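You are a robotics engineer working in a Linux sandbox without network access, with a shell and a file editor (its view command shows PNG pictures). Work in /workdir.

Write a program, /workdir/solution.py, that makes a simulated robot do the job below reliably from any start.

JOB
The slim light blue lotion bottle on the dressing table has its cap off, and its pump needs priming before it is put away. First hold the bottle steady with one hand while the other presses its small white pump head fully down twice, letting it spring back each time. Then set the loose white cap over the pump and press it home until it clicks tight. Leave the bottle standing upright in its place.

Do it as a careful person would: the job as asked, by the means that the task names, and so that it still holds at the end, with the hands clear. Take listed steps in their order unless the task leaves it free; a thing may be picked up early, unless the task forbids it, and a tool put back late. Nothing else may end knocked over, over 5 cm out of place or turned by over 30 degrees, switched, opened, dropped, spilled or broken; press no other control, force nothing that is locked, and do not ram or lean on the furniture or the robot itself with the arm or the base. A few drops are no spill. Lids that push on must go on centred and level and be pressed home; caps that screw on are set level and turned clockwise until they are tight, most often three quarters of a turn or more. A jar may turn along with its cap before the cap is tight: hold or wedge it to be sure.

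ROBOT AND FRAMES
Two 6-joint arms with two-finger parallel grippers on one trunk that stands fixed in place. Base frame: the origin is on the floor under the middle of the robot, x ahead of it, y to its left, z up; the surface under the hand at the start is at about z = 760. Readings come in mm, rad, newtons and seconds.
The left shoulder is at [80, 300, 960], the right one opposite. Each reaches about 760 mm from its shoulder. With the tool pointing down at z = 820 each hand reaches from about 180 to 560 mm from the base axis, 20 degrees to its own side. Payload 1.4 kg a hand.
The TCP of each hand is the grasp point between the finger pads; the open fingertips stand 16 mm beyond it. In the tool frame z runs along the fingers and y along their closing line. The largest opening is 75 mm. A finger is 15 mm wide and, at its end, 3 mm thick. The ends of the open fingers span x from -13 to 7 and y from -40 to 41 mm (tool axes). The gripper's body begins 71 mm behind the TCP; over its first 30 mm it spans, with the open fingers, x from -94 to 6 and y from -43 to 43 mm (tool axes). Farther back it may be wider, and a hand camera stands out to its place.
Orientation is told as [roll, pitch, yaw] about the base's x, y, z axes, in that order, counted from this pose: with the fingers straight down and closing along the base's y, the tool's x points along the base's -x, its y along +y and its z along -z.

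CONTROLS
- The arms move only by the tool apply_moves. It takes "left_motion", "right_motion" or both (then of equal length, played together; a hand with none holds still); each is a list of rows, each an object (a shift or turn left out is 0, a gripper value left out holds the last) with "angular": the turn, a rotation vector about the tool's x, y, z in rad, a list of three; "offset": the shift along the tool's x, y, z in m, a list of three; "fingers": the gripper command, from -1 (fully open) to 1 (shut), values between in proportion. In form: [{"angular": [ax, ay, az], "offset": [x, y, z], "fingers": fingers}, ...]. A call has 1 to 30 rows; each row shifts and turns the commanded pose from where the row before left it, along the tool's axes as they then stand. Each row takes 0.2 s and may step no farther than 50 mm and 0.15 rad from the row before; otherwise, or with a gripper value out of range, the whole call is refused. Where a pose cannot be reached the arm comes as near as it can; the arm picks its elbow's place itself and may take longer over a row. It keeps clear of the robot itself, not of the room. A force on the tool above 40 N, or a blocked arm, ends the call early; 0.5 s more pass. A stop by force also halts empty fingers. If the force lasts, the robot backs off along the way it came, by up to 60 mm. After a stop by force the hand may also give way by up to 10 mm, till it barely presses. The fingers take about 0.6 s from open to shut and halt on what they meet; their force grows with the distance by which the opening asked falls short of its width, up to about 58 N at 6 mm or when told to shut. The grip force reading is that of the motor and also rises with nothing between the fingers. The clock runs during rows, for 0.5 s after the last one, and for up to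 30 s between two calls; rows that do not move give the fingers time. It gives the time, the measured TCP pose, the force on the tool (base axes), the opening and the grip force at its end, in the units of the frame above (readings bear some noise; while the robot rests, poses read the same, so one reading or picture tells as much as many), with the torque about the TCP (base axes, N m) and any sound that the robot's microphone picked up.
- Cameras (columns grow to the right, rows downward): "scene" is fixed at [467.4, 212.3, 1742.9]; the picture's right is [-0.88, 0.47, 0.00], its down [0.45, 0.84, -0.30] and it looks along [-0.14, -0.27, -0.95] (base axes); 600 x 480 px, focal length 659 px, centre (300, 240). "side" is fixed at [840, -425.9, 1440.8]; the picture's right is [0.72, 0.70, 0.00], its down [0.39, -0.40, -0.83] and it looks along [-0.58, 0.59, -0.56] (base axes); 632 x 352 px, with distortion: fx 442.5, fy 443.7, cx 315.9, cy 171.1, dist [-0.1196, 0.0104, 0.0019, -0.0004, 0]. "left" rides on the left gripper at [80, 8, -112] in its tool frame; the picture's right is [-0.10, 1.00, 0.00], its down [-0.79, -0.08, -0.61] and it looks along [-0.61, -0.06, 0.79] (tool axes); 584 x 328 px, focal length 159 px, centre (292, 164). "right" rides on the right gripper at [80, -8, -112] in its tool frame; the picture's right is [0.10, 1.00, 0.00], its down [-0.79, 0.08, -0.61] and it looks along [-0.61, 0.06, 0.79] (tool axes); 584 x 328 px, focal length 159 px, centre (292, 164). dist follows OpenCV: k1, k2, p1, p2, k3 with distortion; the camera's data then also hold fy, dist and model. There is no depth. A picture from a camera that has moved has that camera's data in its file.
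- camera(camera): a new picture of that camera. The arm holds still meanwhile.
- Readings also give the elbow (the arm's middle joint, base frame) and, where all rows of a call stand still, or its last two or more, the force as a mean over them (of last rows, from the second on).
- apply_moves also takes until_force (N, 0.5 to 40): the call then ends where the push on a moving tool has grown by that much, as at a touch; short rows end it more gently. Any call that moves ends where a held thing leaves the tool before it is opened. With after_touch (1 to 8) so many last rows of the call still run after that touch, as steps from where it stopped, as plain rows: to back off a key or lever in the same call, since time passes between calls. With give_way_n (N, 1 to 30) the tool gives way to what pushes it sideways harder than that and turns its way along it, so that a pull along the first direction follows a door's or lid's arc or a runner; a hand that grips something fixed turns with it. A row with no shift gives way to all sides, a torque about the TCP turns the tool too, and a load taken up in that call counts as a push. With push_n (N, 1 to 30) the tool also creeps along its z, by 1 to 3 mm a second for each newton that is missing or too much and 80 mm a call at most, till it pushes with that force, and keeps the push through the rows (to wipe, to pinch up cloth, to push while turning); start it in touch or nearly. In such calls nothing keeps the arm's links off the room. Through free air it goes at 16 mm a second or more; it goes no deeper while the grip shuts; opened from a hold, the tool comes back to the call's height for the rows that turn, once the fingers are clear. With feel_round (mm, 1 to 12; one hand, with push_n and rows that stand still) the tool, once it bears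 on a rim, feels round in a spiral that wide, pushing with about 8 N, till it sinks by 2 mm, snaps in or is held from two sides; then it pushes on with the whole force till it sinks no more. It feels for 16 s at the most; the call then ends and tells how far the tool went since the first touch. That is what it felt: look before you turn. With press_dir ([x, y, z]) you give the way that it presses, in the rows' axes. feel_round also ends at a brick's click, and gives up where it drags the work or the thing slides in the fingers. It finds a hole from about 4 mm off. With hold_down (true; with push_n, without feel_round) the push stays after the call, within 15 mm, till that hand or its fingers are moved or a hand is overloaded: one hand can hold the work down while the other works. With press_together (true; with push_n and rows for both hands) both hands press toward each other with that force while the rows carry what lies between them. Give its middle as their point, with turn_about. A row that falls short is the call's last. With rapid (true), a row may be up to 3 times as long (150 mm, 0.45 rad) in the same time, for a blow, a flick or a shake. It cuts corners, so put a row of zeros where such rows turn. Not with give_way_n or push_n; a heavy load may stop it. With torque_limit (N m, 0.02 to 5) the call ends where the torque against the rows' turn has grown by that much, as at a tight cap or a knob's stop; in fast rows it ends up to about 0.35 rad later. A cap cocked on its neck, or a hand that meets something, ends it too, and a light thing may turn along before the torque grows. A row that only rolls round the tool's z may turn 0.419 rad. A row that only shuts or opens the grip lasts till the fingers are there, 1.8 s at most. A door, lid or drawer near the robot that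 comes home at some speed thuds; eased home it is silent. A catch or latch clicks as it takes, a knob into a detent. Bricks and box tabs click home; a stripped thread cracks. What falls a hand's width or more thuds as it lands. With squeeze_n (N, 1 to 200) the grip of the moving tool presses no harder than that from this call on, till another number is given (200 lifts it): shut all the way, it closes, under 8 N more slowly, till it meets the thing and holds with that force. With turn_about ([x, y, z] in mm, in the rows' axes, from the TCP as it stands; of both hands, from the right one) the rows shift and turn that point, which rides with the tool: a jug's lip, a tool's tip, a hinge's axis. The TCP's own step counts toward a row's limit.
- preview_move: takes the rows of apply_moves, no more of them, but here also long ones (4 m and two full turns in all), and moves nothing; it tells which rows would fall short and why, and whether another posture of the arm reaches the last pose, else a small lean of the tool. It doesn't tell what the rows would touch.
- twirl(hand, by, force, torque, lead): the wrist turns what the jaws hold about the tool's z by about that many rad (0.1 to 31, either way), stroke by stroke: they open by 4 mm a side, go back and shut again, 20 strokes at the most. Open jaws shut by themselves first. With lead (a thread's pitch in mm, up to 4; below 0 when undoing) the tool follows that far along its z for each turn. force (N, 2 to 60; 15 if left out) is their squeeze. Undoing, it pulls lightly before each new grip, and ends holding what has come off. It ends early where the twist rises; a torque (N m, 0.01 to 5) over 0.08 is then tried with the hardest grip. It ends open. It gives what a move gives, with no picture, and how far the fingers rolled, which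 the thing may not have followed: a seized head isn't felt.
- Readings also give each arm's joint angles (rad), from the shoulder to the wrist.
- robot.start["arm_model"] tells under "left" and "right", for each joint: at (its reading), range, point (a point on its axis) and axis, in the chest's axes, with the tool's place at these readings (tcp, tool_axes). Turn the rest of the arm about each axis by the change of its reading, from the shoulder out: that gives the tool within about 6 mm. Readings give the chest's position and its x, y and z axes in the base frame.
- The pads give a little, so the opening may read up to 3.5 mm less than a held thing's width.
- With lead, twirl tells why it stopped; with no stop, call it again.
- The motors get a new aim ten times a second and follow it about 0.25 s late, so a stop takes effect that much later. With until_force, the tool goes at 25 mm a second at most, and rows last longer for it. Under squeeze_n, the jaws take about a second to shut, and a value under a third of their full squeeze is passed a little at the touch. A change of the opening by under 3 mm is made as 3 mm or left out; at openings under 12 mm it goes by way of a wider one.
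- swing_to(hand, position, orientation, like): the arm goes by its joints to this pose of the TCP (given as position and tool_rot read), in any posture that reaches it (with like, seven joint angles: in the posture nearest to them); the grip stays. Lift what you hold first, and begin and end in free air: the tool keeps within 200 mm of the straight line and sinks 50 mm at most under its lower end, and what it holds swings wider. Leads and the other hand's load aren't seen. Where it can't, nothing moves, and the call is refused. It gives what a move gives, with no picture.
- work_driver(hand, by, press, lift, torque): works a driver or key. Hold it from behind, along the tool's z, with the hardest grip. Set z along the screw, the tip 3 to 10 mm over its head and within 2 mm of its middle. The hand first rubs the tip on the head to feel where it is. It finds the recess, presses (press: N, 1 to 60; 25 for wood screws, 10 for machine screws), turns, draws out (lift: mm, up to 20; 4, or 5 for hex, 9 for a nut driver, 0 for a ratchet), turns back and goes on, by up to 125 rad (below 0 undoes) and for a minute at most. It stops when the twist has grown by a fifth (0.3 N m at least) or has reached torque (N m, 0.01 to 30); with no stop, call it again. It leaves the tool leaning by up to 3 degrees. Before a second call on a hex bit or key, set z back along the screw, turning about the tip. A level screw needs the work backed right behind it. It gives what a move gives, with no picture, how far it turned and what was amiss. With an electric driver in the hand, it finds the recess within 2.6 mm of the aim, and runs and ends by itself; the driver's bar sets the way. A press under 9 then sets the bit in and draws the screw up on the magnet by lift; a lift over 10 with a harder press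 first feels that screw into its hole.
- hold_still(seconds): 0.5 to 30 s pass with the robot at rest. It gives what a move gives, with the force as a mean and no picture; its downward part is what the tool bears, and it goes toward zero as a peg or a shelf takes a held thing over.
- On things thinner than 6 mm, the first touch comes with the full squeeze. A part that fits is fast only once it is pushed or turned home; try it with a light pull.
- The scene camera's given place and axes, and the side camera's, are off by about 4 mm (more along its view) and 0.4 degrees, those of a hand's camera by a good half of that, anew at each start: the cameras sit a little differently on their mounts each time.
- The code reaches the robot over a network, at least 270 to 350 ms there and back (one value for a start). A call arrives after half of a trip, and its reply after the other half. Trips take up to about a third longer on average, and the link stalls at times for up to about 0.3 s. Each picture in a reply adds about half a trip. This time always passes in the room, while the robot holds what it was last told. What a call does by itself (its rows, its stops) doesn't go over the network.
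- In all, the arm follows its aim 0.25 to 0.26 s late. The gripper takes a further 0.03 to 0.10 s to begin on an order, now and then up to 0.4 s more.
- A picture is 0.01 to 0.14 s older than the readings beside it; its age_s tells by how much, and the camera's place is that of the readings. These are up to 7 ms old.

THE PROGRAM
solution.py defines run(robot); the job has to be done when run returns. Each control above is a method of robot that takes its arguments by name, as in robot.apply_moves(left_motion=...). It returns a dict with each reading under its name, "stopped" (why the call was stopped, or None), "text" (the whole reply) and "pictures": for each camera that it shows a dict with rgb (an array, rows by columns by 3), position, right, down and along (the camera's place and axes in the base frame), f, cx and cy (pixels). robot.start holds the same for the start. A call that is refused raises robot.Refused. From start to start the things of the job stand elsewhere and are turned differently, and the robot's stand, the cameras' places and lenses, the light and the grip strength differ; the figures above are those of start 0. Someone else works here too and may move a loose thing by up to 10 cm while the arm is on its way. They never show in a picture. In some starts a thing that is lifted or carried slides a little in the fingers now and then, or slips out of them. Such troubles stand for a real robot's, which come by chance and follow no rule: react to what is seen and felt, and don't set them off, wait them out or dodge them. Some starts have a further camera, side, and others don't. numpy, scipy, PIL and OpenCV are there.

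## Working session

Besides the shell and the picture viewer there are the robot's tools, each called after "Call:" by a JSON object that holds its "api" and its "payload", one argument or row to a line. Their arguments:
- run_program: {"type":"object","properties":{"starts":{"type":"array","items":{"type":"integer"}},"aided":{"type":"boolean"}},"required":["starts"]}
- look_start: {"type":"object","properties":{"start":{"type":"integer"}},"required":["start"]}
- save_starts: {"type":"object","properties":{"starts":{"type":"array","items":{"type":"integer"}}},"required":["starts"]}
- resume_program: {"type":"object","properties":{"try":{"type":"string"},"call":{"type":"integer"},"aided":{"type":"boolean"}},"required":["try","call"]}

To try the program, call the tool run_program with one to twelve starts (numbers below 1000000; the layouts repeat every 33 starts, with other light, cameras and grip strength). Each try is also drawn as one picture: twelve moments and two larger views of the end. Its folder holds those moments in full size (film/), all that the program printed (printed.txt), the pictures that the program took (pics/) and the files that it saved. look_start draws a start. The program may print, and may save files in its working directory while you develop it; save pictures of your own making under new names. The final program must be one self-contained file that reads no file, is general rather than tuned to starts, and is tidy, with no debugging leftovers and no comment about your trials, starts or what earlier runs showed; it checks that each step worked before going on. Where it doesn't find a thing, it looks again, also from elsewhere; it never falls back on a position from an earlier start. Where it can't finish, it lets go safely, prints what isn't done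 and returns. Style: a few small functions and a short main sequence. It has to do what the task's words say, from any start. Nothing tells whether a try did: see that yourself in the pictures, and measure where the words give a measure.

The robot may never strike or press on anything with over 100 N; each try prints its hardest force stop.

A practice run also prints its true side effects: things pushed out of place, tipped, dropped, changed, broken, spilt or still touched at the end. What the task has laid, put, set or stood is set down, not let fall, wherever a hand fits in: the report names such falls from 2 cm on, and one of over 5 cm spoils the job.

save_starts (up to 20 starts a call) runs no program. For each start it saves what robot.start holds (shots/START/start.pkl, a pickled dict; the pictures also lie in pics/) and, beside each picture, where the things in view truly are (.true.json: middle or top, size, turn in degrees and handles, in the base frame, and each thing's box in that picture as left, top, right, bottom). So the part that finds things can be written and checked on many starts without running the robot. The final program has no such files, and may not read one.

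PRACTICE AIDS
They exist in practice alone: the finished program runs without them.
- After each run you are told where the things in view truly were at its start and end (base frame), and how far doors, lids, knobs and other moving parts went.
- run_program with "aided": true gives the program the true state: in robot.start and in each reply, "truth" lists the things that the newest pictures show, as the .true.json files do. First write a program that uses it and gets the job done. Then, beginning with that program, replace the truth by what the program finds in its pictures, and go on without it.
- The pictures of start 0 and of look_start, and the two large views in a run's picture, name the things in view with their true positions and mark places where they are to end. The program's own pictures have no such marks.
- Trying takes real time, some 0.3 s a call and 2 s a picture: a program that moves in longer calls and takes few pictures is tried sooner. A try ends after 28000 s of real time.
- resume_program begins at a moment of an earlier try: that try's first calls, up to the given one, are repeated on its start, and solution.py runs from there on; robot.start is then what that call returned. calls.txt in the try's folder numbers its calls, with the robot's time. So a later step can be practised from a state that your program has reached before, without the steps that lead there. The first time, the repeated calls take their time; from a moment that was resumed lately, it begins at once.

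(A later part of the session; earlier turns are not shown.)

Call:
{"api": "run_program", "payload": {
  "starts": [891004,891010,891017,891021,891025,891026,891028,891030,891031,891009,891016,891029]
}}

```text
start 891004: the program ran to its end; ended at 285 s after 178 calls; force stops 0; side effects: none; picture: runs/057_start891004/film.png
truly, at the start (base frame, mm): face lotion bottle middle [526.0, -175.0, 818.0], turned 15.0 degrees; face lotion bottle pump middle [526.0, -175.0, 886.0], slid to -0.0 (shut 0.0, open 4.0); face lotion bottle cap middle [540.0, 50.0, 775.0], turned -90.0 degrees; honey cream jar lid middle [725.0, 365.0, 797.0], turned -75.0 degrees; honey cream jar middle [725.0, 365.0, 780.0], turned -75.0 degrees; expired clay mask jar lid middle [740.0, 190.0, 798.0], turned -90.0 degrees; aloe cream jar lid middle [760.0, 280.0, 803.0], turned -15.0 degrees; expired clay mask jar middle [740.0, 190.0, 781.0], turned -90.0 degrees; aloe cream jar middle [760.0, 280.0, 782.0], turned -15.0 degrees; shea butter jar lid middle [778.0, 339.0, 795.0], turned -16.0 degrees; retinol cream jar lid middle [457.0, 679.0, 794.0], turned 0.0 degrees; lip balm stick cap middle [740.0, 110.0, 816.0], turned -90.0 degrees; shea butter jar middle [778.0, 339.0, 779.0], turned -16.0 degrees; sleep cream jar lid middle [760.0, 445.0, 797.0], turned -132.0 degrees; lip balm stick middle [740.0, 110.0, 792.0], turned -90.0 degrees; sleep cream jar middle [760.0, 445.0, 781.0], turned -132.0 degrees
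truly, at the end (base frame, mm): face lotion bottle middle [536.0, -175.0, 818.0], turned 15.0 degrees; face lotion bottle pump middle [536.0, -175.0, 886.0], slid to -0.0 (shut 0.0, open 4.0); face lotion bottle cap middle [536.0, -175.0, 882.0], turned -110.0 degrees; honey cream jar lid middle [725.0, 365.0, 797.0], turned -75.0 degrees; honey cream jar middle [725.0, 365.0, 780.0], turned -75.0 degrees; rose lotion bottle cap middle [369.0, 746.0, 807.0], turned -90.0 degrees; aloe cream jar lid middle [760.0, 280.0, 803.0], turned -15.0 degrees; renewing serum bottle dropper middle [422.0, 748.0, 786.0], turned -90.0 degrees; sleep cream jar lid middle [760.0, 445.0, 797.0], turned -132.0 degrees; day cream jar lid middle [735.0, 525.0, 798.0], turned -40.0 degrees; expired clay mask jar lid middle [740.0, 190.0, 798.0], turned -90.0 degrees; essence bottle cap middle [465.0, 751.0, 809.0], turned -90.0 degrees; aloe cream jar middle [760.0, 280.0, 782.0], turned -15.0 degrees; shea butter jar lid middle [778.0, 339.0, 795.0], turned -16.0 degrees; sleep cream jar middle [760.0, 445.0, 781.0], turned -132.0 degrees; day cream jar middle [735.0, 525.0, 781.0], turned -40.0 degrees
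truly, parts that move: face lotion bottle pump slides from 0 (shut) to 4 (open) mm: -0 at the start, -0 to 4 on the way, -0 at the end
The pump is primed and the cap is on tight.

start 891010: the program ran to its end; ended at 274 s after 179 calls; force stops 0; side effects: none; picture: runs/057_start891010/film.png
truly, at the start (base frame, mm): face lotion bottle middle [506.0, 18.0, 818.0], turned 42.0 degrees; face lotion bottle pump middle [506.0, 18.0, 886.0], slid to -0.0 (shut 0.0, open 4.0); face lotion bottle cap middle [490.0, 100.0, 775.0], turned -90.0 degrees; expired clay mask jar lid middle [690.0, 240.0, 798.0], turned -90.0 degrees; honey cream jar lid middle [675.0, 415.0, 797.0], turned -75.0 degrees; expired clay mask jar middle [690.0, 240.0, 781.0], turned -90.0 degrees; honey cream jar middle [675.0, 415.0, 780.0], turned -75.0 degrees; aloe cream jar lid middle [710.0, 330.0, 803.0], turned -15.0 degrees; lip balm stick cap middle [690.0, 160.0, 816.0], turned -90.0 degrees; aloe cream jar middle [710.0, 330.0, 782.0], turned -15.0 degrees; lip balm stick middle [690.0, 160.0, 792.0], turned -90.0 degrees; shea butter jar lid middle [728.0, 389.0, 795.0], turned -16.0 degrees; shea butter jar middle [728.0, 389.0, 779.0], turned -16.0 degrees; enzyme mask jar lid middle [752.0, 294.0, 783.0], turned 5.0 degrees; give-away box middle [750.0, -270.0, 805.0], turned -92.0 degrees; lip balm stick cap middle [710.0, 110.0, 816.0], turned -70.0 degrees
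truly, at the end (base frame, mm): face lotion bottle middle [511.0, 15.0, 818.0], turned 43.0 degrees; face lotion bottle pump middle [511.0, 15.0, 886.0], slid to -0.0 (shut 0.0, open 4.0); honey cream jar lid middle [675.0, 415.0, 797.0], turned -75.0 degrees; honey cream jar middle [675.0, 415.0, 780.0], turned -75.0 degrees; face lotion bottle cap middle [511.0, 15.0, 882.0], turned -71.0 degrees; aloe cream jar lid middle [710.0, 330.0, 803.0], turned -15.0 degrees; expired clay mask jar lid middle [690.0, 240.0, 798.0], turned -90.0 degrees; expired clay mask jar middle [690.0, 240.0, 781.0], turned -90.0 degrees; aloe cream jar middle [710.0, 330.0, 782.0], turned -15.0 degrees; shea butter jar lid middle [728.0, 389.0, 795.0], turned -16.0 degrees; lip balm stick cap middle [690.0, 160.0, 816.0], turned -90.0 degrees; sleep cream jar lid middle [710.0, 495.0, 797.0], turned -132.0 degrees; shea butter jar middle [728.0, 389.0, 779.0], turned -16.0 degrees; lip balm stick middle [690.0, 160.0, 792.0], turned -90.0 degrees; sleep cream jar middle [710.0, 495.0, 781.0], turned -132.0 degrees; retinol cream jar lid middle [407.0, 729.0, 794.0], turned 0.0 degrees
truly, parts that move: face lotion bottle pump slides from 0 (shut) to 4 (open) mm: -0 at the start, -0 to 4 on the way, -0 at the end
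The pump is primed and the cap is on tight.

start 891017: the program ran to its end; ended at 295 s after 187 calls; force stops 0; side effects: none; picture: runs/057_start891017/film.png
truly, at the start (base frame, mm): face lotion bottle middle [510.0, -64.0, 818.0], turned 179.0 degrees; face lotion bottle pump middle [510.0, -64.0, 886.0], slid to -0.0 (shut 0.0, open 4.0); face lotion bottle cap middle [540.0, 50.0, 775.0], turned -90.0 degrees; honey cream jar lid middle [725.0, 365.0, 797.0], turned -75.0 degrees; honey cream jar middle [725.0, 365.0, 780.0], turned -75.0 degrees; expired clay mask jar lid middle [740.0, 190.0, 798.0], turned -90.0 degrees; aloe cream jar lid middle [760.0, 280.0, 803.0], turned -15.0 degrees; expired clay mask jar middle [740.0, 190.0, 781.0], turned -90.0 degrees; aloe cream jar middle [760.0, 280.0, 782.0], turned -15.0 degrees; long lip serum pen cap middle [355.0, 664.0, 753.0], turned -93.0 degrees; shea butter jar lid middle [778.0, 339.0, 795.0], turned -16.0 degrees; retinol cream jar lid middle [457.0, 679.0, 794.0], turned 0.0 degrees; shea butter jar middle [778.0, 339.0, 779.0], turned -16.0 degrees; lip balm stick cap middle [740.0, 110.0, 816.0], turned -90.0 degrees; retinol cream jar middle [457.0, 679.0, 779.0], turned 0.0 degrees; sleep cream jar lid middle [760.0, 445.0, 797.0], turned -132.0 degrees
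truly, at the end (base frame, mm): face lotion bottle middle [509.0, -65.0, 818.0], turned 177.0 degrees; face lotion bottle cap middle [509.0, -65.0, 882.0], turned -102.0 degrees; long lip serum pen cap middle [355.0, 664.0, 753.0], turned -93.0 degrees; retinol cream jar lid middle [457.0, 679.0, 794.0], turned 0.0 degrees; long lip serum pen middle [309.0, 666.0, 753.0], turned -93.0 degrees; retinol cream jar middle [457.0, 679.0, 779.0], turned 0.0 degrees; honey cream jar lid middle [725.0, 365.0, 797.0], turned -75.0 degrees; lip scrub jar lid middle [392.0, 697.0, 775.0], turned 111.0 degrees; honey cream jar middle [725.0, 365.0, 780.0], turned -75.0 degrees; lip balm tin lid middle [414.0, 681.0, 746.0], turned -90.0 degrees; lip scrub jar middle [396.0, 695.0, 763.0], turned 111.0 degrees; slotted basket middle [365.0, 686.0, 755.0], turned -90.0 degrees; hand balm pot lid middle [358.0, 690.0, 753.0], turned -90.0 degrees; eye balm jar lid middle [458.0, 691.0, 753.0], turned -90.0 degrees; lip mask jar lid middle [512.0, 689.0, 764.0], turned -90.0 degrees; eye cream jar lid middle [549.0, 671.0, 756.0], turned -90.0 degrees
truly, parts that move: face lotion bottle pump slides from 0 (shut) to 4 (open) mm: -0 at the start, -0 to 4 on the way, -0 at the end
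The pump is primed and the cap is on tight.

start 891021: the program ran to its end; ended at 317 s after 200 calls; force stops 0; side effects: none; picture: runs/057_start891021/film.png
truly, at the start (base frame, mm): face lotion bottle middle [439.0, -74.0, 818.0], turned 33.0 degrees; face lotion bottle pump middle [439.0, -74.0, 886.0], slid to -0.0 (shut 0.0, open 4.0); face lotion bottle cap middle [490.0, 100.0, 775.0], turned -90.0 degrees; expired clay mask jar lid middle [690.0, 240.0, 798.0], turned -90.0 degrees; honey cream jar lid middle [675.0, 415.0, 797.0], turned -75.0 degrees; expired clay mask jar middle [690.0, 240.0, 781.0], turned -90.0 degrees; honey cream jar middle [675.0, 415.0, 780.0], turned -75.0 degrees; aloe cream jar lid middle [710.0, 330.0, 803.0], turned -15.0 degrees; lip balm stick cap middle [690.0, 160.0, 816.0], turned -90.0 degrees; aloe cream jar middle [710.0, 330.0, 782.0], turned -15.0 degrees; lip balm stick middle [690.0, 160.0, 792.0], turned -90.0 degrees; shea butter jar lid middle [728.0, 389.0, 795.0], turned -16.0 degrees; shea butter jar middle [728.0, 389.0, 779.0], turned -16.0 degrees; give-away box middle [750.0, -270.0, 805.0], turned -92.0 degrees; enzyme mask jar lid middle [752.0, 294.0, 783.0], turned 5.0 degrees; lip balm stick cap middle [710.0, 110.0, 816.0], turned -70.0 degrees
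truly, at the end (base frame, mm): face lotion bottle middle [441.0, -72.0, 818.0], turned 34.0 degrees; face lotion bottle pump middle [441.0, -72.0, 886.0], slid to -0.0 (shut 0.0, open 4.0); face lotion bottle cap middle [441.0, -72.0, 882.0], turned -103.0 degrees; honey cream jar lid middle [675.0, 415.0, 797.0], turned -75.0 degrees; honey cream jar middle [675.0, 415.0, 780.0], turned -75.0 degrees; expired clay mask jar lid middle [690.0, 240.0, 798.0], turned -90.0 degrees; aloe cream jar lid middle [710.0, 330.0, 803.0], turned -15.0 degrees; expired clay mask jar middle [690.0, 240.0, 781.0], turned -90.0 degrees; aloe cream jar middle [710.0, 330.0, 782.0], turned -15.0 degrees; lip balm stick cap middle [690.0, 160.0, 816.0], turned -90.0 degrees; sleep cream jar lid middle [710.0, 495.0, 797.0], turned -132.0 degrees; shea butter jar middle [728.0, 389.0, 779.0], turned -16.0 degrees; lip balm stick middle [690.0, 160.0, 792.0], turned -90.0 degrees; day cream jar lid middle [685.0, 575.0, 798.0], turned -40.0 degrees; enzyme mask jar lid middle [752.0, 294.0, 783.0], turned 5.0 degrees; give-away box middle [750.0, -270.0, 805.0], turned -92.0 degrees
truly, parts that move: face lotion bottle pump slides from 0 (shut) to 4 (open) mm: -0 at the start, -0 to 4 on the way, -0 at the end
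The pump is primed and the cap is on tight.

start 891025: the program ran to its end; ended at 280 s after 181 calls; force stops 0; side effects: none; picture: runs/057_start891025/film.png
truly, at the start (base frame, mm): face lotion bottle middle [412.0, 7.0, 818.0], turned 96.0 degrees; face lotion bottle pump middle [412.0, 7.0, 886.0], slid to -0.0 (shut 0.0, open 4.0); face lotion bottle cap middle [490.0, 50.0, 775.0], turned -90.0 degrees; honey cream jar lid middle [675.0, 365.0, 797.0], turned -75.0 degrees; honey cream jar middle [675.0, 365.0, 780.0], turned -75.0 degrees; aloe cream jar lid middle [710.0, 280.0, 803.0], turned -15.0 degrees; expired clay mask jar lid middle [690.0, 190.0, 798.0], turned -90.0 degrees; expired clay mask jar middle [690.0, 190.0, 781.0], turned -90.0 degrees; aloe cream jar middle [710.0, 280.0, 782.0], turned -15.0 degrees; shea butter jar lid middle [728.0, 339.0, 795.0], turned -16.0 degrees; shea butter jar middle [728.0, 339.0, 779.0], turned -16.0 degrees; sleep cream jar lid middle [710.0, 445.0, 797.0], turned -132.0 degrees; lip balm stick cap middle [690.0, 110.0, 816.0], turned -90.0 degrees; sleep cream jar middle [710.0, 445.0, 781.0], turned -132.0 degrees; lip balm stick middle [690.0, 110.0, 792.0], turned -90.0 degrees; give-away box middle [750.0, -320.0, 805.0], turned -92.0 degrees
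truly, at the end (base frame, mm): face lotion bottle middle [417.0, 2.0, 818.0], turned 95.0 degrees; face lotion bottle pump middle [417.0, 2.0, 886.0], slid to -0.0 (shut 0.0, open 4.0); honey cream jar lid middle [675.0, 365.0, 797.0], turned -75.0 degrees; honey cream jar middle [675.0, 365.0, 780.0], turned -75.0 degrees; face lotion bottle cap middle [417.0, 2.0, 882.0], turned -72.0 degrees; aloe cream jar lid middle [710.0, 280.0, 803.0], turned -15.0 degrees; sleep cream jar lid middle [710.0, 445.0, 797.0], turned -132.0 degrees; expired clay mask jar lid middle [690.0, 190.0, 798.0], turned -90.0 degrees; aloe cream jar middle [710.0, 280.0, 782.0], turned -15.0 degrees; shea butter jar lid middle [728.0, 339.0, 795.0], turned -16.0 degrees; day cream jar lid middle [685.0, 525.0, 798.0], turned -40.0 degrees; sleep cream jar middle [710.0, 445.0, 781.0], turned -132.0 degrees; expired clay mask jar middle [690.0, 190.0, 781.0], turned -90.0 degrees; shea butter jar middle [728.0, 339.0, 779.0], turned -16.0 degrees; day cream jar middle [685.0, 525.0, 781.0], turned -40.0 degrees; lip balm stick cap middle [690.0, 110.0, 816.0], turned -90.0 degrees
truly, parts that move: face lotion bottle pump slides from 0 (shut) to 4 (open) mm: -0 at the start, -0 to 4 on the way, -0 at the end
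The pump is primed and the cap is on tight.

start 891026: the program ran to its end; ended at 291 s after 188 calls; force stops 0; side effects: none; picture: runs/057_start891026/film.png
truly, at the start (base frame, mm): face lotion bottle middle [393.0, -74.0, 818.0], turned -149.0 degrees; face lotion bottle pump middle [393.0, -74.0, 886.0], slid to -0.0 (shut 0.0, open 4.0); face lotion bottle cap middle [490.0, 50.0, 775.0], turned -90.0 degrees; honey cream jar lid middle [675.0, 365.0, 797.0], turned -75.0 degrees; honey cream jar middle [675.0, 365.0, 780.0], turned -75.0 degrees; expired clay mask jar lid middle [690.0, 190.0, 798.0], turned -90.0 degrees; aloe cream jar lid middle [710.0, 280.0, 803.0], turned -15.0 degrees; expired clay mask jar middle [690.0, 190.0, 781.0], turned -90.0 degrees; aloe cream jar middle [710.0, 280.0, 782.0], turned -15.0 degrees; shea butter jar lid middle [728.0, 339.0, 795.0], turned -16.0 degrees; shea butter jar middle [728.0, 339.0, 779.0], turned -16.0 degrees; lip balm stick cap middle [690.0, 110.0, 816.0], turned -90.0 degrees; sleep cream jar lid middle [710.0, 445.0, 797.0], turned -132.0 degrees; lip balm stick middle [690.0, 110.0, 792.0], turned -90.0 degrees; sleep cream jar middle [710.0, 445.0, 781.0], turned -132.0 degrees; give-away box middle [750.0, -320.0, 805.0], turned -92.0 degrees
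truly, at the end (base frame, mm): face lotion bottle middle [391.0, -75.0, 818.0], turned -151.0 degrees; face lotion bottle pump middle [391.0, -75.0, 886.0], slid to -0.0 (shut 0.0, open 4.0); face lotion bottle cap middle [391.0, -75.0, 882.0], turned -112.0 degrees; honey cream jar lid middle [675.0, 365.0, 797.0], turned -75.0 degrees; honey cream jar middle [675.0, 365.0, 780.0], turned -75.0 degrees; aloe cream jar lid middle [710.0, 280.0, 803.0], turned -15.0 degrees; sleep cream jar lid middle [710.0, 445.0, 797.0], turned -132.0 degrees; expired clay mask jar lid middle [690.0, 190.0, 798.0], turned -90.0 degrees; aloe cream jar middle [710.0, 280.0, 782.0], turned -15.0 degrees; shea butter jar lid middle [728.0, 339.0, 795.0], turned -16.0 degrees; day cream jar lid middle [685.0, 525.0, 798.0], turned -40.0 degrees; sleep cream jar middle [710.0, 445.0, 781.0], turned -132.0 degrees; expired clay mask jar middle [690.0, 190.0, 781.0], turned -90.0 degrees; slotted basket middle [315.0, 686.0, 755.0], turned -90.0 degrees; shea butter jar middle [728.0, 339.0, 779.0], turned -16.0 degrees; day cream jar middle [685.0, 525.0, 781.0], turned -40.0 degrees
truly, parts that move: face lotion bottle pump slides from 0 (shut) to 4 (open) mm: -0 at the start, -0 to 4 on the way, -0 at the end
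The pump is primed and the cap is on tight.

start 891028: the program ran to its end; ended at 270 s after 173 calls; force stops 0; side effects: none; picture: runs/057_start891028/film.png
truly, at the start (base frame, mm): face lotion bottle middle [364.0, -109.0, 818.0], turned -31.0 degrees; face lotion bottle pump middle [364.0, -109.0, 886.0], slid to -0.0 (shut 0.0, open 4.0); honey cream jar lid middle [625.0, 365.0, 797.0], turned -75.0 degrees; honey cream jar middle [625.0, 365.0, 780.0], turned -75.0 degrees; face lotion bottle cap middle [440.0, 50.0, 775.0], turned -90.0 degrees; aloe cream jar lid middle [660.0, 280.0, 803.0], turned -15.0 degrees; expired clay mask jar lid middle [640.0, 190.0, 798.0], turned -90.0 degrees; aloe cream jar middle [660.0, 280.0, 782.0], turned -15.0 degrees; expired clay mask jar middle [640.0, 190.0, 781.0], turned -90.0 degrees; shea butter jar lid middle [678.0, 339.0, 795.0], turned -16.0 degrees; shea butter jar middle [678.0, 339.0, 779.0], turned -16.0 degrees; sleep cream jar lid middle [660.0, 445.0, 797.0], turned -132.0 degrees; lip balm stick cap middle [640.0, 110.0, 816.0], turned -90.0 degrees; give-away box middle [700.0, -320.0, 805.0], turned -92.0 degrees; sleep cream jar middle [660.0, 445.0, 781.0], turned -132.0 degrees; lip balm stick middle [640.0, 110.0, 792.0], turned -90.0 degrees
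truly, at the end (base frame, mm): face lotion bottle middle [359.0, -114.0, 818.0], turned -33.0 degrees; face lotion bottle pump middle [359.0, -114.0, 886.0], slid to -0.0 (shut 0.0, open 4.0); face lotion bottle cap middle [359.0, -114.0, 882.0], turned -97.0 degrees; honey cream jar lid middle [625.0, 365.0, 797.0], turned -75.0 degrees; honey cream jar middle [625.0, 365.0, 780.0], turned -75.0 degrees; aloe cream jar lid middle [660.0, 280.0, 803.0], turned -15.0 degrees; sleep cream jar lid middle [660.0, 445.0, 797.0], turned -132.0 degrees; aloe cream jar middle [660.0, 280.0, 782.0], turned -15.0 degrees; shea butter jar lid middle [678.0, 339.0, 795.0], turned -16.0 degrees; expired clay mask jar lid middle [640.0, 190.0, 798.0], turned -90.0 degrees; sleep cream jar middle [660.0, 445.0, 781.0], turned -132.0 degrees; day cream jar lid middle [635.0, 525.0, 798.0], turned -40.0 degrees; shea butter jar middle [678.0, 339.0, 779.0], turned -16.0 degrees; expired clay mask jar middle [640.0, 190.0, 781.0], turned -90.0 degrees; day cream jar middle [635.0, 525.0, 781.0], turned -40.0 degrees; give-away box middle [700.0, -320.0, 805.0], turned -92.0 degrees
truly, parts that move: face lotion bottle pump slides from 0 (shut) to 4 (open) mm: -0 at the start, -0 to 4 on the way, -0 at the end
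The pump is primed and the cap is on tight.

start 891030: the program ran to its end; ended at 383 s after 261 calls; force stops 0; side effects: none; picture: runs/057_start891030/film.png
truly, at the start (base frame, mm): face lotion bottle middle [554.0, -155.0, 818.0], turned 80.0 degrees; face lotion bottle pump middle [554.0, -155.0, 886.0], slid to -0.0 (shut 0.0, open 4.0); face lotion bottle cap middle [540.0, 50.0, 775.0], turned -90.0 degrees; honey cream jar lid middle [725.0, 365.0, 797.0], turned -75.0 degrees; honey cream jar middle [725.0, 365.0, 780.0], turned -75.0 degrees; expired clay mask jar lid middle [740.0, 190.0, 798.0], turned -90.0 degrees; aloe cream jar lid middle [760.0, 280.0, 803.0], turned -15.0 degrees; expired clay mask jar middle [740.0, 190.0, 781.0], turned -90.0 degrees; aloe cream jar middle [760.0, 280.0, 782.0], turned -15.0 degrees; retinol cream jar lid middle [457.0, 679.0, 794.0], turned 0.0 degrees; shea butter jar lid middle [778.0, 339.0, 795.0], turned -16.0 degrees; lip balm stick cap middle [740.0, 110.0, 816.0], turned -90.0 degrees; shea butter jar middle [778.0, 339.0, 779.0], turned -16.0 degrees; sleep cream jar lid middle [760.0, 445.0, 797.0], turned -132.0 degrees; lip balm stick middle [740.0, 110.0, 792.0], turned -90.0 degrees; sleep cream jar middle [760.0, 445.0, 781.0], turned -132.0 degrees
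truly, at the end (base frame, mm): face lotion bottle middle [564.0, -153.0, 818.0], turned 84.0 degrees; face lotion bottle pump middle [564.0, -153.0, 886.0], slid to -0.0 (shut 0.0, open 4.0); face lotion bottle cap middle [564.0, -153.0, 882.0], turned -106.0 degrees; retinol cream jar lid middle [457.0, 679.0, 794.0], turned 0.0 degrees; honey cream jar lid middle [725.0, 365.0, 797.0], turned -75.0 degrees; honey cream jar middle [725.0, 365.0, 780.0], turned -75.0 degrees; rose lotion bottle cap middle [369.0, 746.0, 807.0], turned -90.0 degrees; renewing serum bottle dropper middle [422.0, 748.0, 786.0], turned -90.0 degrees; aloe cream jar lid middle [760.0, 280.0, 803.0], turned -15.0 degrees; sleep cream jar lid middle [760.0, 445.0, 797.0], turned -132.0 degrees; day cream jar lid middle [735.0, 525.0, 798.0], turned -40.0 degrees; essence bottle cap middle [465.0, 751.0, 809.0], turned -90.0 degrees; expired clay mask jar lid middle [740.0, 190.0, 798.0], turned -90.0 degrees; aloe cream jar middle [760.0, 280.0, 782.0], turned -15.0 degrees; shea butter jar lid middle [778.0, 339.0, 795.0], turned -16.0 degrees; sleep cream jar middle [760.0, 445.0, 781.0], turned -132.0 degrees
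truly, parts that move: face lotion bottle pump slides from 0 (shut) to 4 (open) mm: -0 at the start, -0 to 4 on the way, -0 at the end
The pump is primed and the cap is on tight.

start 891031: the program ran to its end; ended at 277 s after 177 calls; force stops 0; side effects: none; picture: runs/057_start891031/film.png
truly, at the start (base frame, mm): face lotion bottle middle [398.0, -30.0, 818.0], turned 77.0 degrees; face lotion bottle pump middle [398.0, -30.0, 886.0], slid to -0.0 (shut 0.0, open 4.0); face lotion bottle cap middle [490.0, 100.0, 775.0], turned -90.0 degrees; expired clay mask jar lid middle [690.0, 240.0, 798.0], turned -90.0 degrees; honey cream jar lid middle [675.0, 415.0, 797.0], turned -75.0 degrees; honey cream jar middle [675.0, 415.0, 780.0], turned -75.0 degrees; expired clay mask jar middle [690.0, 240.0, 781.0], turned -90.0 degrees; aloe cream jar lid middle [710.0, 330.0, 803.0], turned -15.0 degrees; aloe cream jar middle [710.0, 330.0, 782.0], turned -15.0 degrees; lip balm stick cap middle [690.0, 160.0, 816.0], turned -90.0 degrees; lip balm stick middle [690.0, 160.0, 792.0], turned -90.0 degrees; shea butter jar lid middle [728.0, 389.0, 795.0], turned -16.0 degrees; shea butter jar middle [728.0, 389.0, 779.0], turned -16.0 degrees; give-away box middle [750.0, -270.0, 805.0], turned -92.0 degrees; enzyme mask jar lid middle [752.0, 294.0, 783.0], turned 5.0 degrees; enzyme mask jar middle [752.0, 294.0, 773.0], turned 5.0 degrees
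truly, at the end (base frame, mm): face lotion bottle middle [402.0, -37.0, 818.0], turned 76.0 degrees; face lotion bottle pump middle [402.0, -37.0, 886.0], slid to -0.0 (shut 0.0, open 4.0); face lotion bottle cap middle [402.0, -37.0, 882.0], turned -100.0 degrees; honey cream jar lid middle [675.0, 415.0, 797.0], turned -75.0 degrees; honey cream jar middle [675.0, 415.0, 780.0], turned -75.0 degrees; expired clay mask jar lid middle [690.0, 240.0, 798.0], turned -90.0 degrees; aloe cream jar lid middle [710.0, 330.0, 803.0], turned -15.0 degrees; expired clay mask jar middle [690.0, 240.0, 781.0], turned -90.0 degrees; aloe cream jar middle [710.0, 330.0, 782.0], turned -15.0 degrees; shea butter jar lid middle [728.0, 389.0, 795.0], turned -16.0 degrees; lip balm stick cap middle [690.0, 160.0, 816.0], turned -90.0 degrees; sleep cream jar lid middle [710.0, 495.0, 797.0], turned -132.0 degrees; shea butter jar middle [728.0, 389.0, 779.0], turned -16.0 degrees; lip balm stick middle [690.0, 160.0, 792.0], turned -90.0 degrees; sleep cream jar middle [710.0, 495.0, 781.0], turned -132.0 degrees; day cream jar lid middle [685.0, 575.0, 798.0], turned -40.0 degrees
truly, parts that move: face lotion bottle pump slides from 0 (shut) to 4 (open) mm: -0 at the start, -0 to 4 on the way, -0 at the end
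The pump is primed and the cap is on tight.

start 891009: the program ran to its end; ended at 333 s after 215 calls; force stops 0; side effects: none; picture: runs/057_start891009/film.png
truly, at the start (base frame, mm): face lotion bottle middle [542.0, -31.0, 818.0], turned -8.0 degrees; face lotion bottle pump middle [542.0, -31.0, 886.0], slid to -0.0 (shut 0.0, open 4.0); honey cream jar lid middle [625.0, 315.0, 797.0], turned -75.0 degrees; honey cream jar middle [625.0, 315.0, 780.0], turned -75.0 degrees; aloe cream jar lid middle [660.0, 230.0, 803.0], turned -15.0 degrees; aloe cream jar middle [660.0, 230.0, 782.0], turned -15.0 degrees; sleep cream jar lid middle [660.0, 395.0, 797.0], turned -132.0 degrees; shea butter jar lid middle [678.0, 289.0, 795.0], turned -16.0 degrees; sleep cream jar middle [660.0, 395.0, 781.0], turned -132.0 degrees; shea butter jar middle [678.0, 289.0, 779.0], turned -16.0 degrees; expired clay mask jar lid middle [640.0, 140.0, 798.0], turned -90.0 degrees; day cream jar lid middle [635.0, 475.0, 798.0], turned -40.0 degrees; expired clay mask jar middle [640.0, 140.0, 781.0], turned -90.0 degrees; day cream jar middle [635.0, 475.0, 781.0], turned -40.0 degrees; face lotion bottle cap middle [440.0, 0.0, 775.0], turned -90.0 degrees; give-away box middle [700.0, -370.0, 805.0], turned -92.0 degrees
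truly, at the end (base frame, mm): face lotion bottle middle [535.0, -37.0, 818.0], turned -10.0 degrees; face lotion bottle pump middle [535.0, -37.0, 886.0], slid to -0.0 (shut 0.0, open 4.0); honey cream jar lid middle [625.0, 315.0, 797.0], turned -75.0 degrees; honey cream jar middle [625.0, 315.0, 780.0], turned -75.0 degrees; sleep cream jar lid middle [660.0, 395.0, 797.0], turned -132.0 degrees; day cream jar lid middle [635.0, 475.0, 798.0], turned -40.0 degrees; sleep cream jar middle [660.0, 395.0, 781.0], turned -132.0 degrees; day cream jar middle [635.0, 475.0, 781.0], turned -40.0 degrees; aloe cream jar lid middle [660.0, 230.0, 803.0], turned -15.0 degrees; shea butter jar lid middle [678.0, 289.0, 795.0], turned -16.0 degrees; aloe cream jar middle [660.0, 230.0, 782.0], turned -15.0 degrees; face lotion bottle cap middle [535.0, -37.0, 882.0], turned -104.0 degrees; shea butter jar middle [678.0, 289.0, 779.0], turned -16.0 degrees; eye patches carton middle [718.0, 354.0, 819.0], turned -53.0 degrees; give-away box middle [700.0, -370.0, 805.0], turned -92.0 degrees; expired clay mask jar lid middle [640.0, 140.0, 798.0], turned -90.0 degrees
truly, parts that move: face lotion bottle pump slides from 0 (shut) to 4 (open) mm: -0 at the start, -0 to 4 on the way, -0 at the end
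The pump is primed and the cap is on tight.

start 891016: the program ran to its end; ended at 306 s after 201 calls; force stops 0; side effects: none; picture: runs/057_start891016/film.png
truly, at the start (base frame, mm): face lotion bottle middle [546.0, 88.0, 818.0], turned -160.0 degrees; face lotion bottle pump middle [546.0, 88.0, 886.0], slid to -0.0 (shut 0.0, open 4.0); face lotion bottle cap middle [490.0, 100.0, 775.0], turned -90.0 degrees; expired clay mask jar lid middle [690.0, 240.0, 798.0], turned -90.0 degrees; honey cream jar lid middle [675.0, 415.0, 797.0], turned -75.0 degrees; expired clay mask jar middle [690.0, 240.0, 781.0], turned -90.0 degrees; honey cream jar middle [675.0, 415.0, 780.0], turned -75.0 degrees; aloe cream jar lid middle [710.0, 330.0, 803.0], turned -15.0 degrees; aloe cream jar middle [710.0, 330.0, 782.0], turned -15.0 degrees; lip balm stick cap middle [690.0, 160.0, 816.0], turned -90.0 degrees; lip balm stick middle [690.0, 160.0, 792.0], turned -90.0 degrees; shea butter jar lid middle [728.0, 389.0, 795.0], turned -16.0 degrees; shea butter jar middle [728.0, 389.0, 779.0], turned -16.0 degrees; enzyme mask jar lid middle [752.0, 294.0, 783.0], turned 5.0 degrees; give-away box middle [750.0, -270.0, 805.0], turned -92.0 degrees; enzyme mask jar middle [752.0, 294.0, 773.0], turned 5.0 degrees
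truly, at the end (base frame, mm): face lotion bottle middle [543.0, 92.0, 818.0], turned -158.0 degrees; face lotion bottle pump middle [543.0, 92.0, 886.0], slid to -0.0 (shut 0.0, open 4.0); face lotion bottle cap middle [543.0, 92.0, 882.0], turned -97.0 degrees; honey cream jar lid middle [675.0, 415.0, 797.0], turned -75.0 degrees; honey cream jar middle [675.0, 415.0, 780.0], turned -75.0 degrees; expired clay mask jar lid middle [690.0, 240.0, 798.0], turned -90.0 degrees; aloe cream jar lid middle [710.0, 330.0, 803.0], turned -15.0 degrees; expired clay mask jar middle [690.0, 240.0, 781.0], turned -90.0 degrees; aloe cream jar middle [710.0, 330.0, 782.0], turned -15.0 degrees; lip balm stick cap middle [690.0, 160.0, 816.0], turned -90.0 degrees; shea butter jar lid middle [728.0, 389.0, 795.0], turned -16.0 degrees; shea butter jar middle [728.0, 389.0, 779.0], turned -16.0 degrees; sleep cream jar lid middle [710.0, 495.0, 797.0], turned -132.0 degrees; lip balm stick middle [690.0, 160.0, 792.0], turned -90.0 degrees; sleep cream jar middle [710.0, 495.0, 781.0], turned -132.0 degrees; retinol cream jar lid middle [407.0, 729.0, 794.0], turned 0.0 degrees
truly, parts that move: face lotion bottle pump slides from 0 (shut) to 4 (open) mm: -0 at the start, -0 to 4 on the way, -0 at the end
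The pump is primed and the cap is on tight.

start 891029: the program ran to its end; ended at 290 s after 182 calls; force stops 0; side effects: none; picture: runs/057_start891029/film.png
truly, at the start (base frame, mm): face lotion bottle middle [411.0, -60.0, 818.0], turned -172.0 degrees; face lotion bottle pump middle [411.0, -60.0, 886.0], slid to -0.0 (shut 0.0, open 4.0); face lotion bottle cap middle [490.0, 50.0, 775.0], turned -90.0 degrees; honey cream jar lid middle [675.0, 365.0, 797.0], turned -75.0 degrees; honey cream jar middle [675.0, 365.0, 780.0], turned -75.0 degrees; expired clay mask jar lid middle [690.0, 190.0, 798.0], turned -90.0 degrees; aloe cream jar lid middle [710.0, 280.0, 803.0], turned -15.0 degrees; expired clay mask jar middle [690.0, 190.0, 781.0], turned -90.0 degrees; aloe cream jar middle [710.0, 280.0, 782.0], turned -15.0 degrees; shea butter jar lid middle [728.0, 339.0, 795.0], turned -16.0 degrees; shea butter jar middle [728.0, 339.0, 779.0], turned -16.0 degrees; lip balm stick cap middle [690.0, 110.0, 816.0], turned -90.0 degrees; sleep cream jar lid middle [710.0, 445.0, 797.0], turned -132.0 degrees; lip balm stick middle [690.0, 110.0, 792.0], turned -90.0 degrees; sleep cream jar middle [710.0, 445.0, 781.0], turned -132.0 degrees; give-away box middle [750.0, -320.0, 805.0], turned -92.0 degrees
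truly, at the end (base frame, mm): face lotion bottle middle [410.0, -61.0, 818.0], turned -171.0 degrees; face lotion bottle pump middle [410.0, -61.0, 886.0], slid to -0.0 (shut 0.0, open 4.0); face lotion bottle cap middle [410.0, -61.0, 882.0], turned -119.0 degrees; honey cream jar lid middle [675.0, 365.0, 797.0], turned -75.0 degrees; honey cream jar middle [675.0, 365.0, 780.0], turned -75.0 degrees; retinol cream jar lid middle [407.0, 679.0, 794.0], turned 0.0 degrees; aloe cream jar lid middle [710.0, 280.0, 803.0], turned -15.0 degrees; sleep cream jar lid middle [710.0, 445.0, 797.0], turned -132.0 degrees; aloe cream jar middle [710.0, 280.0, 782.0], turned -15.0 degrees; expired clay mask jar lid middle [690.0, 190.0, 798.0], turned -90.0 degrees; shea butter jar lid middle [728.0, 339.0, 795.0], turned -16.0 degrees; day cream jar lid middle [685.0, 525.0, 798.0], turned -40.0 degrees; lip scrub jar lid middle [342.0, 697.0, 775.0], turned 111.0 degrees; sleep cream jar middle [710.0, 445.0, 781.0], turned -132.0 degrees; expired clay mask jar middle [690.0, 190.0, 781.0], turned -90.0 degrees; slotted basket middle [315.0, 686.0, 755.0], turned -90.0 degrees
truly, parts that move: face lotion bottle pump slides from 0 (shut) to 4 (open) mm: -0 at the start, -0 to 4 on the way, -0 at the end
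The pump is primed and the cap is on tight.
```

View /workdir/runs/057_start891030/film.png

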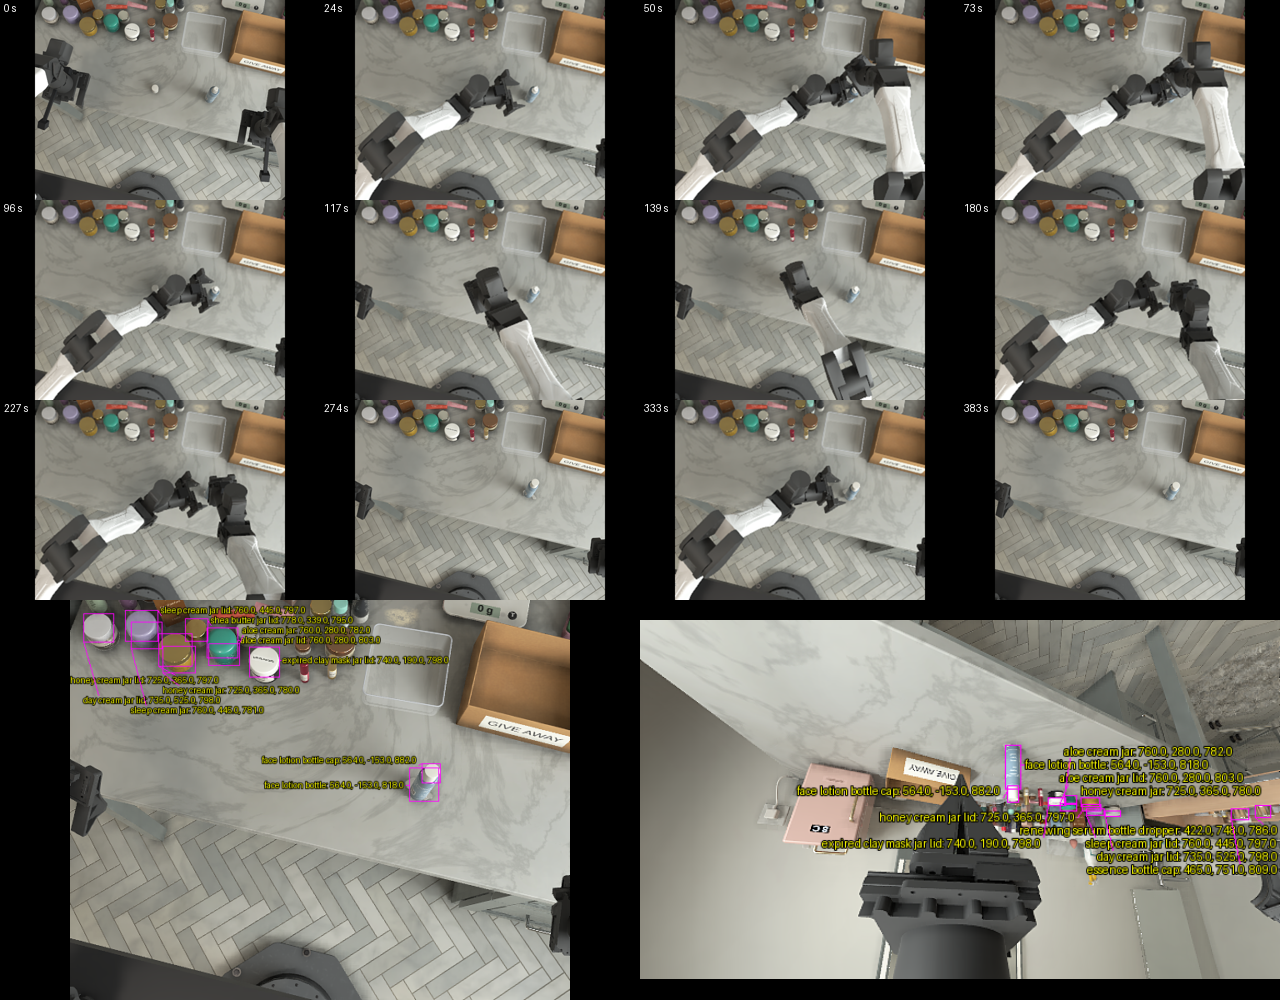

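```bash
cd /workdir && cmp solution.py runs/057_start891030/solution.py && echo "final file = tested file"; grep -nE "open\(|truth|DBG|KEEP|BLIND|pickle|#D" solution.py; ls runs/057_start891030/pics/*.png | xargs -n1 basename | sed 's/.png//;s/_left/L/;s/_right/R/;s/_scene/S/' | sort -n | tr '\n' ' '
```

```text
final file = tested file
000L 000R 000S 000_side 006S 011L 014L 016R 019R 021R 027R 028L 032L 036L 039L 047L 052L 062L 066L 080S 084R 086R 089R 091R 097R 103R 106R 113R 116R 120L 122L 124R 125L 128R 129L 131R 132L 135R 136L 141R 142L 144R 145L 147R 148L 150R 152L 154L 156L 158L 161L 163L 164R 165L 168R 169L 172R 173L 175R 176L 178R 179L 181R 182L 186R 187L 189R 190L 195R 196L 202R 203L 205L 207L 209L 212L 214L 215R 216L 226S 229L 231L 236L 241L 243L 253S 257L 259L 260L 263R 265R 267R 270R 271L 274L 280L 282L 298S 
```

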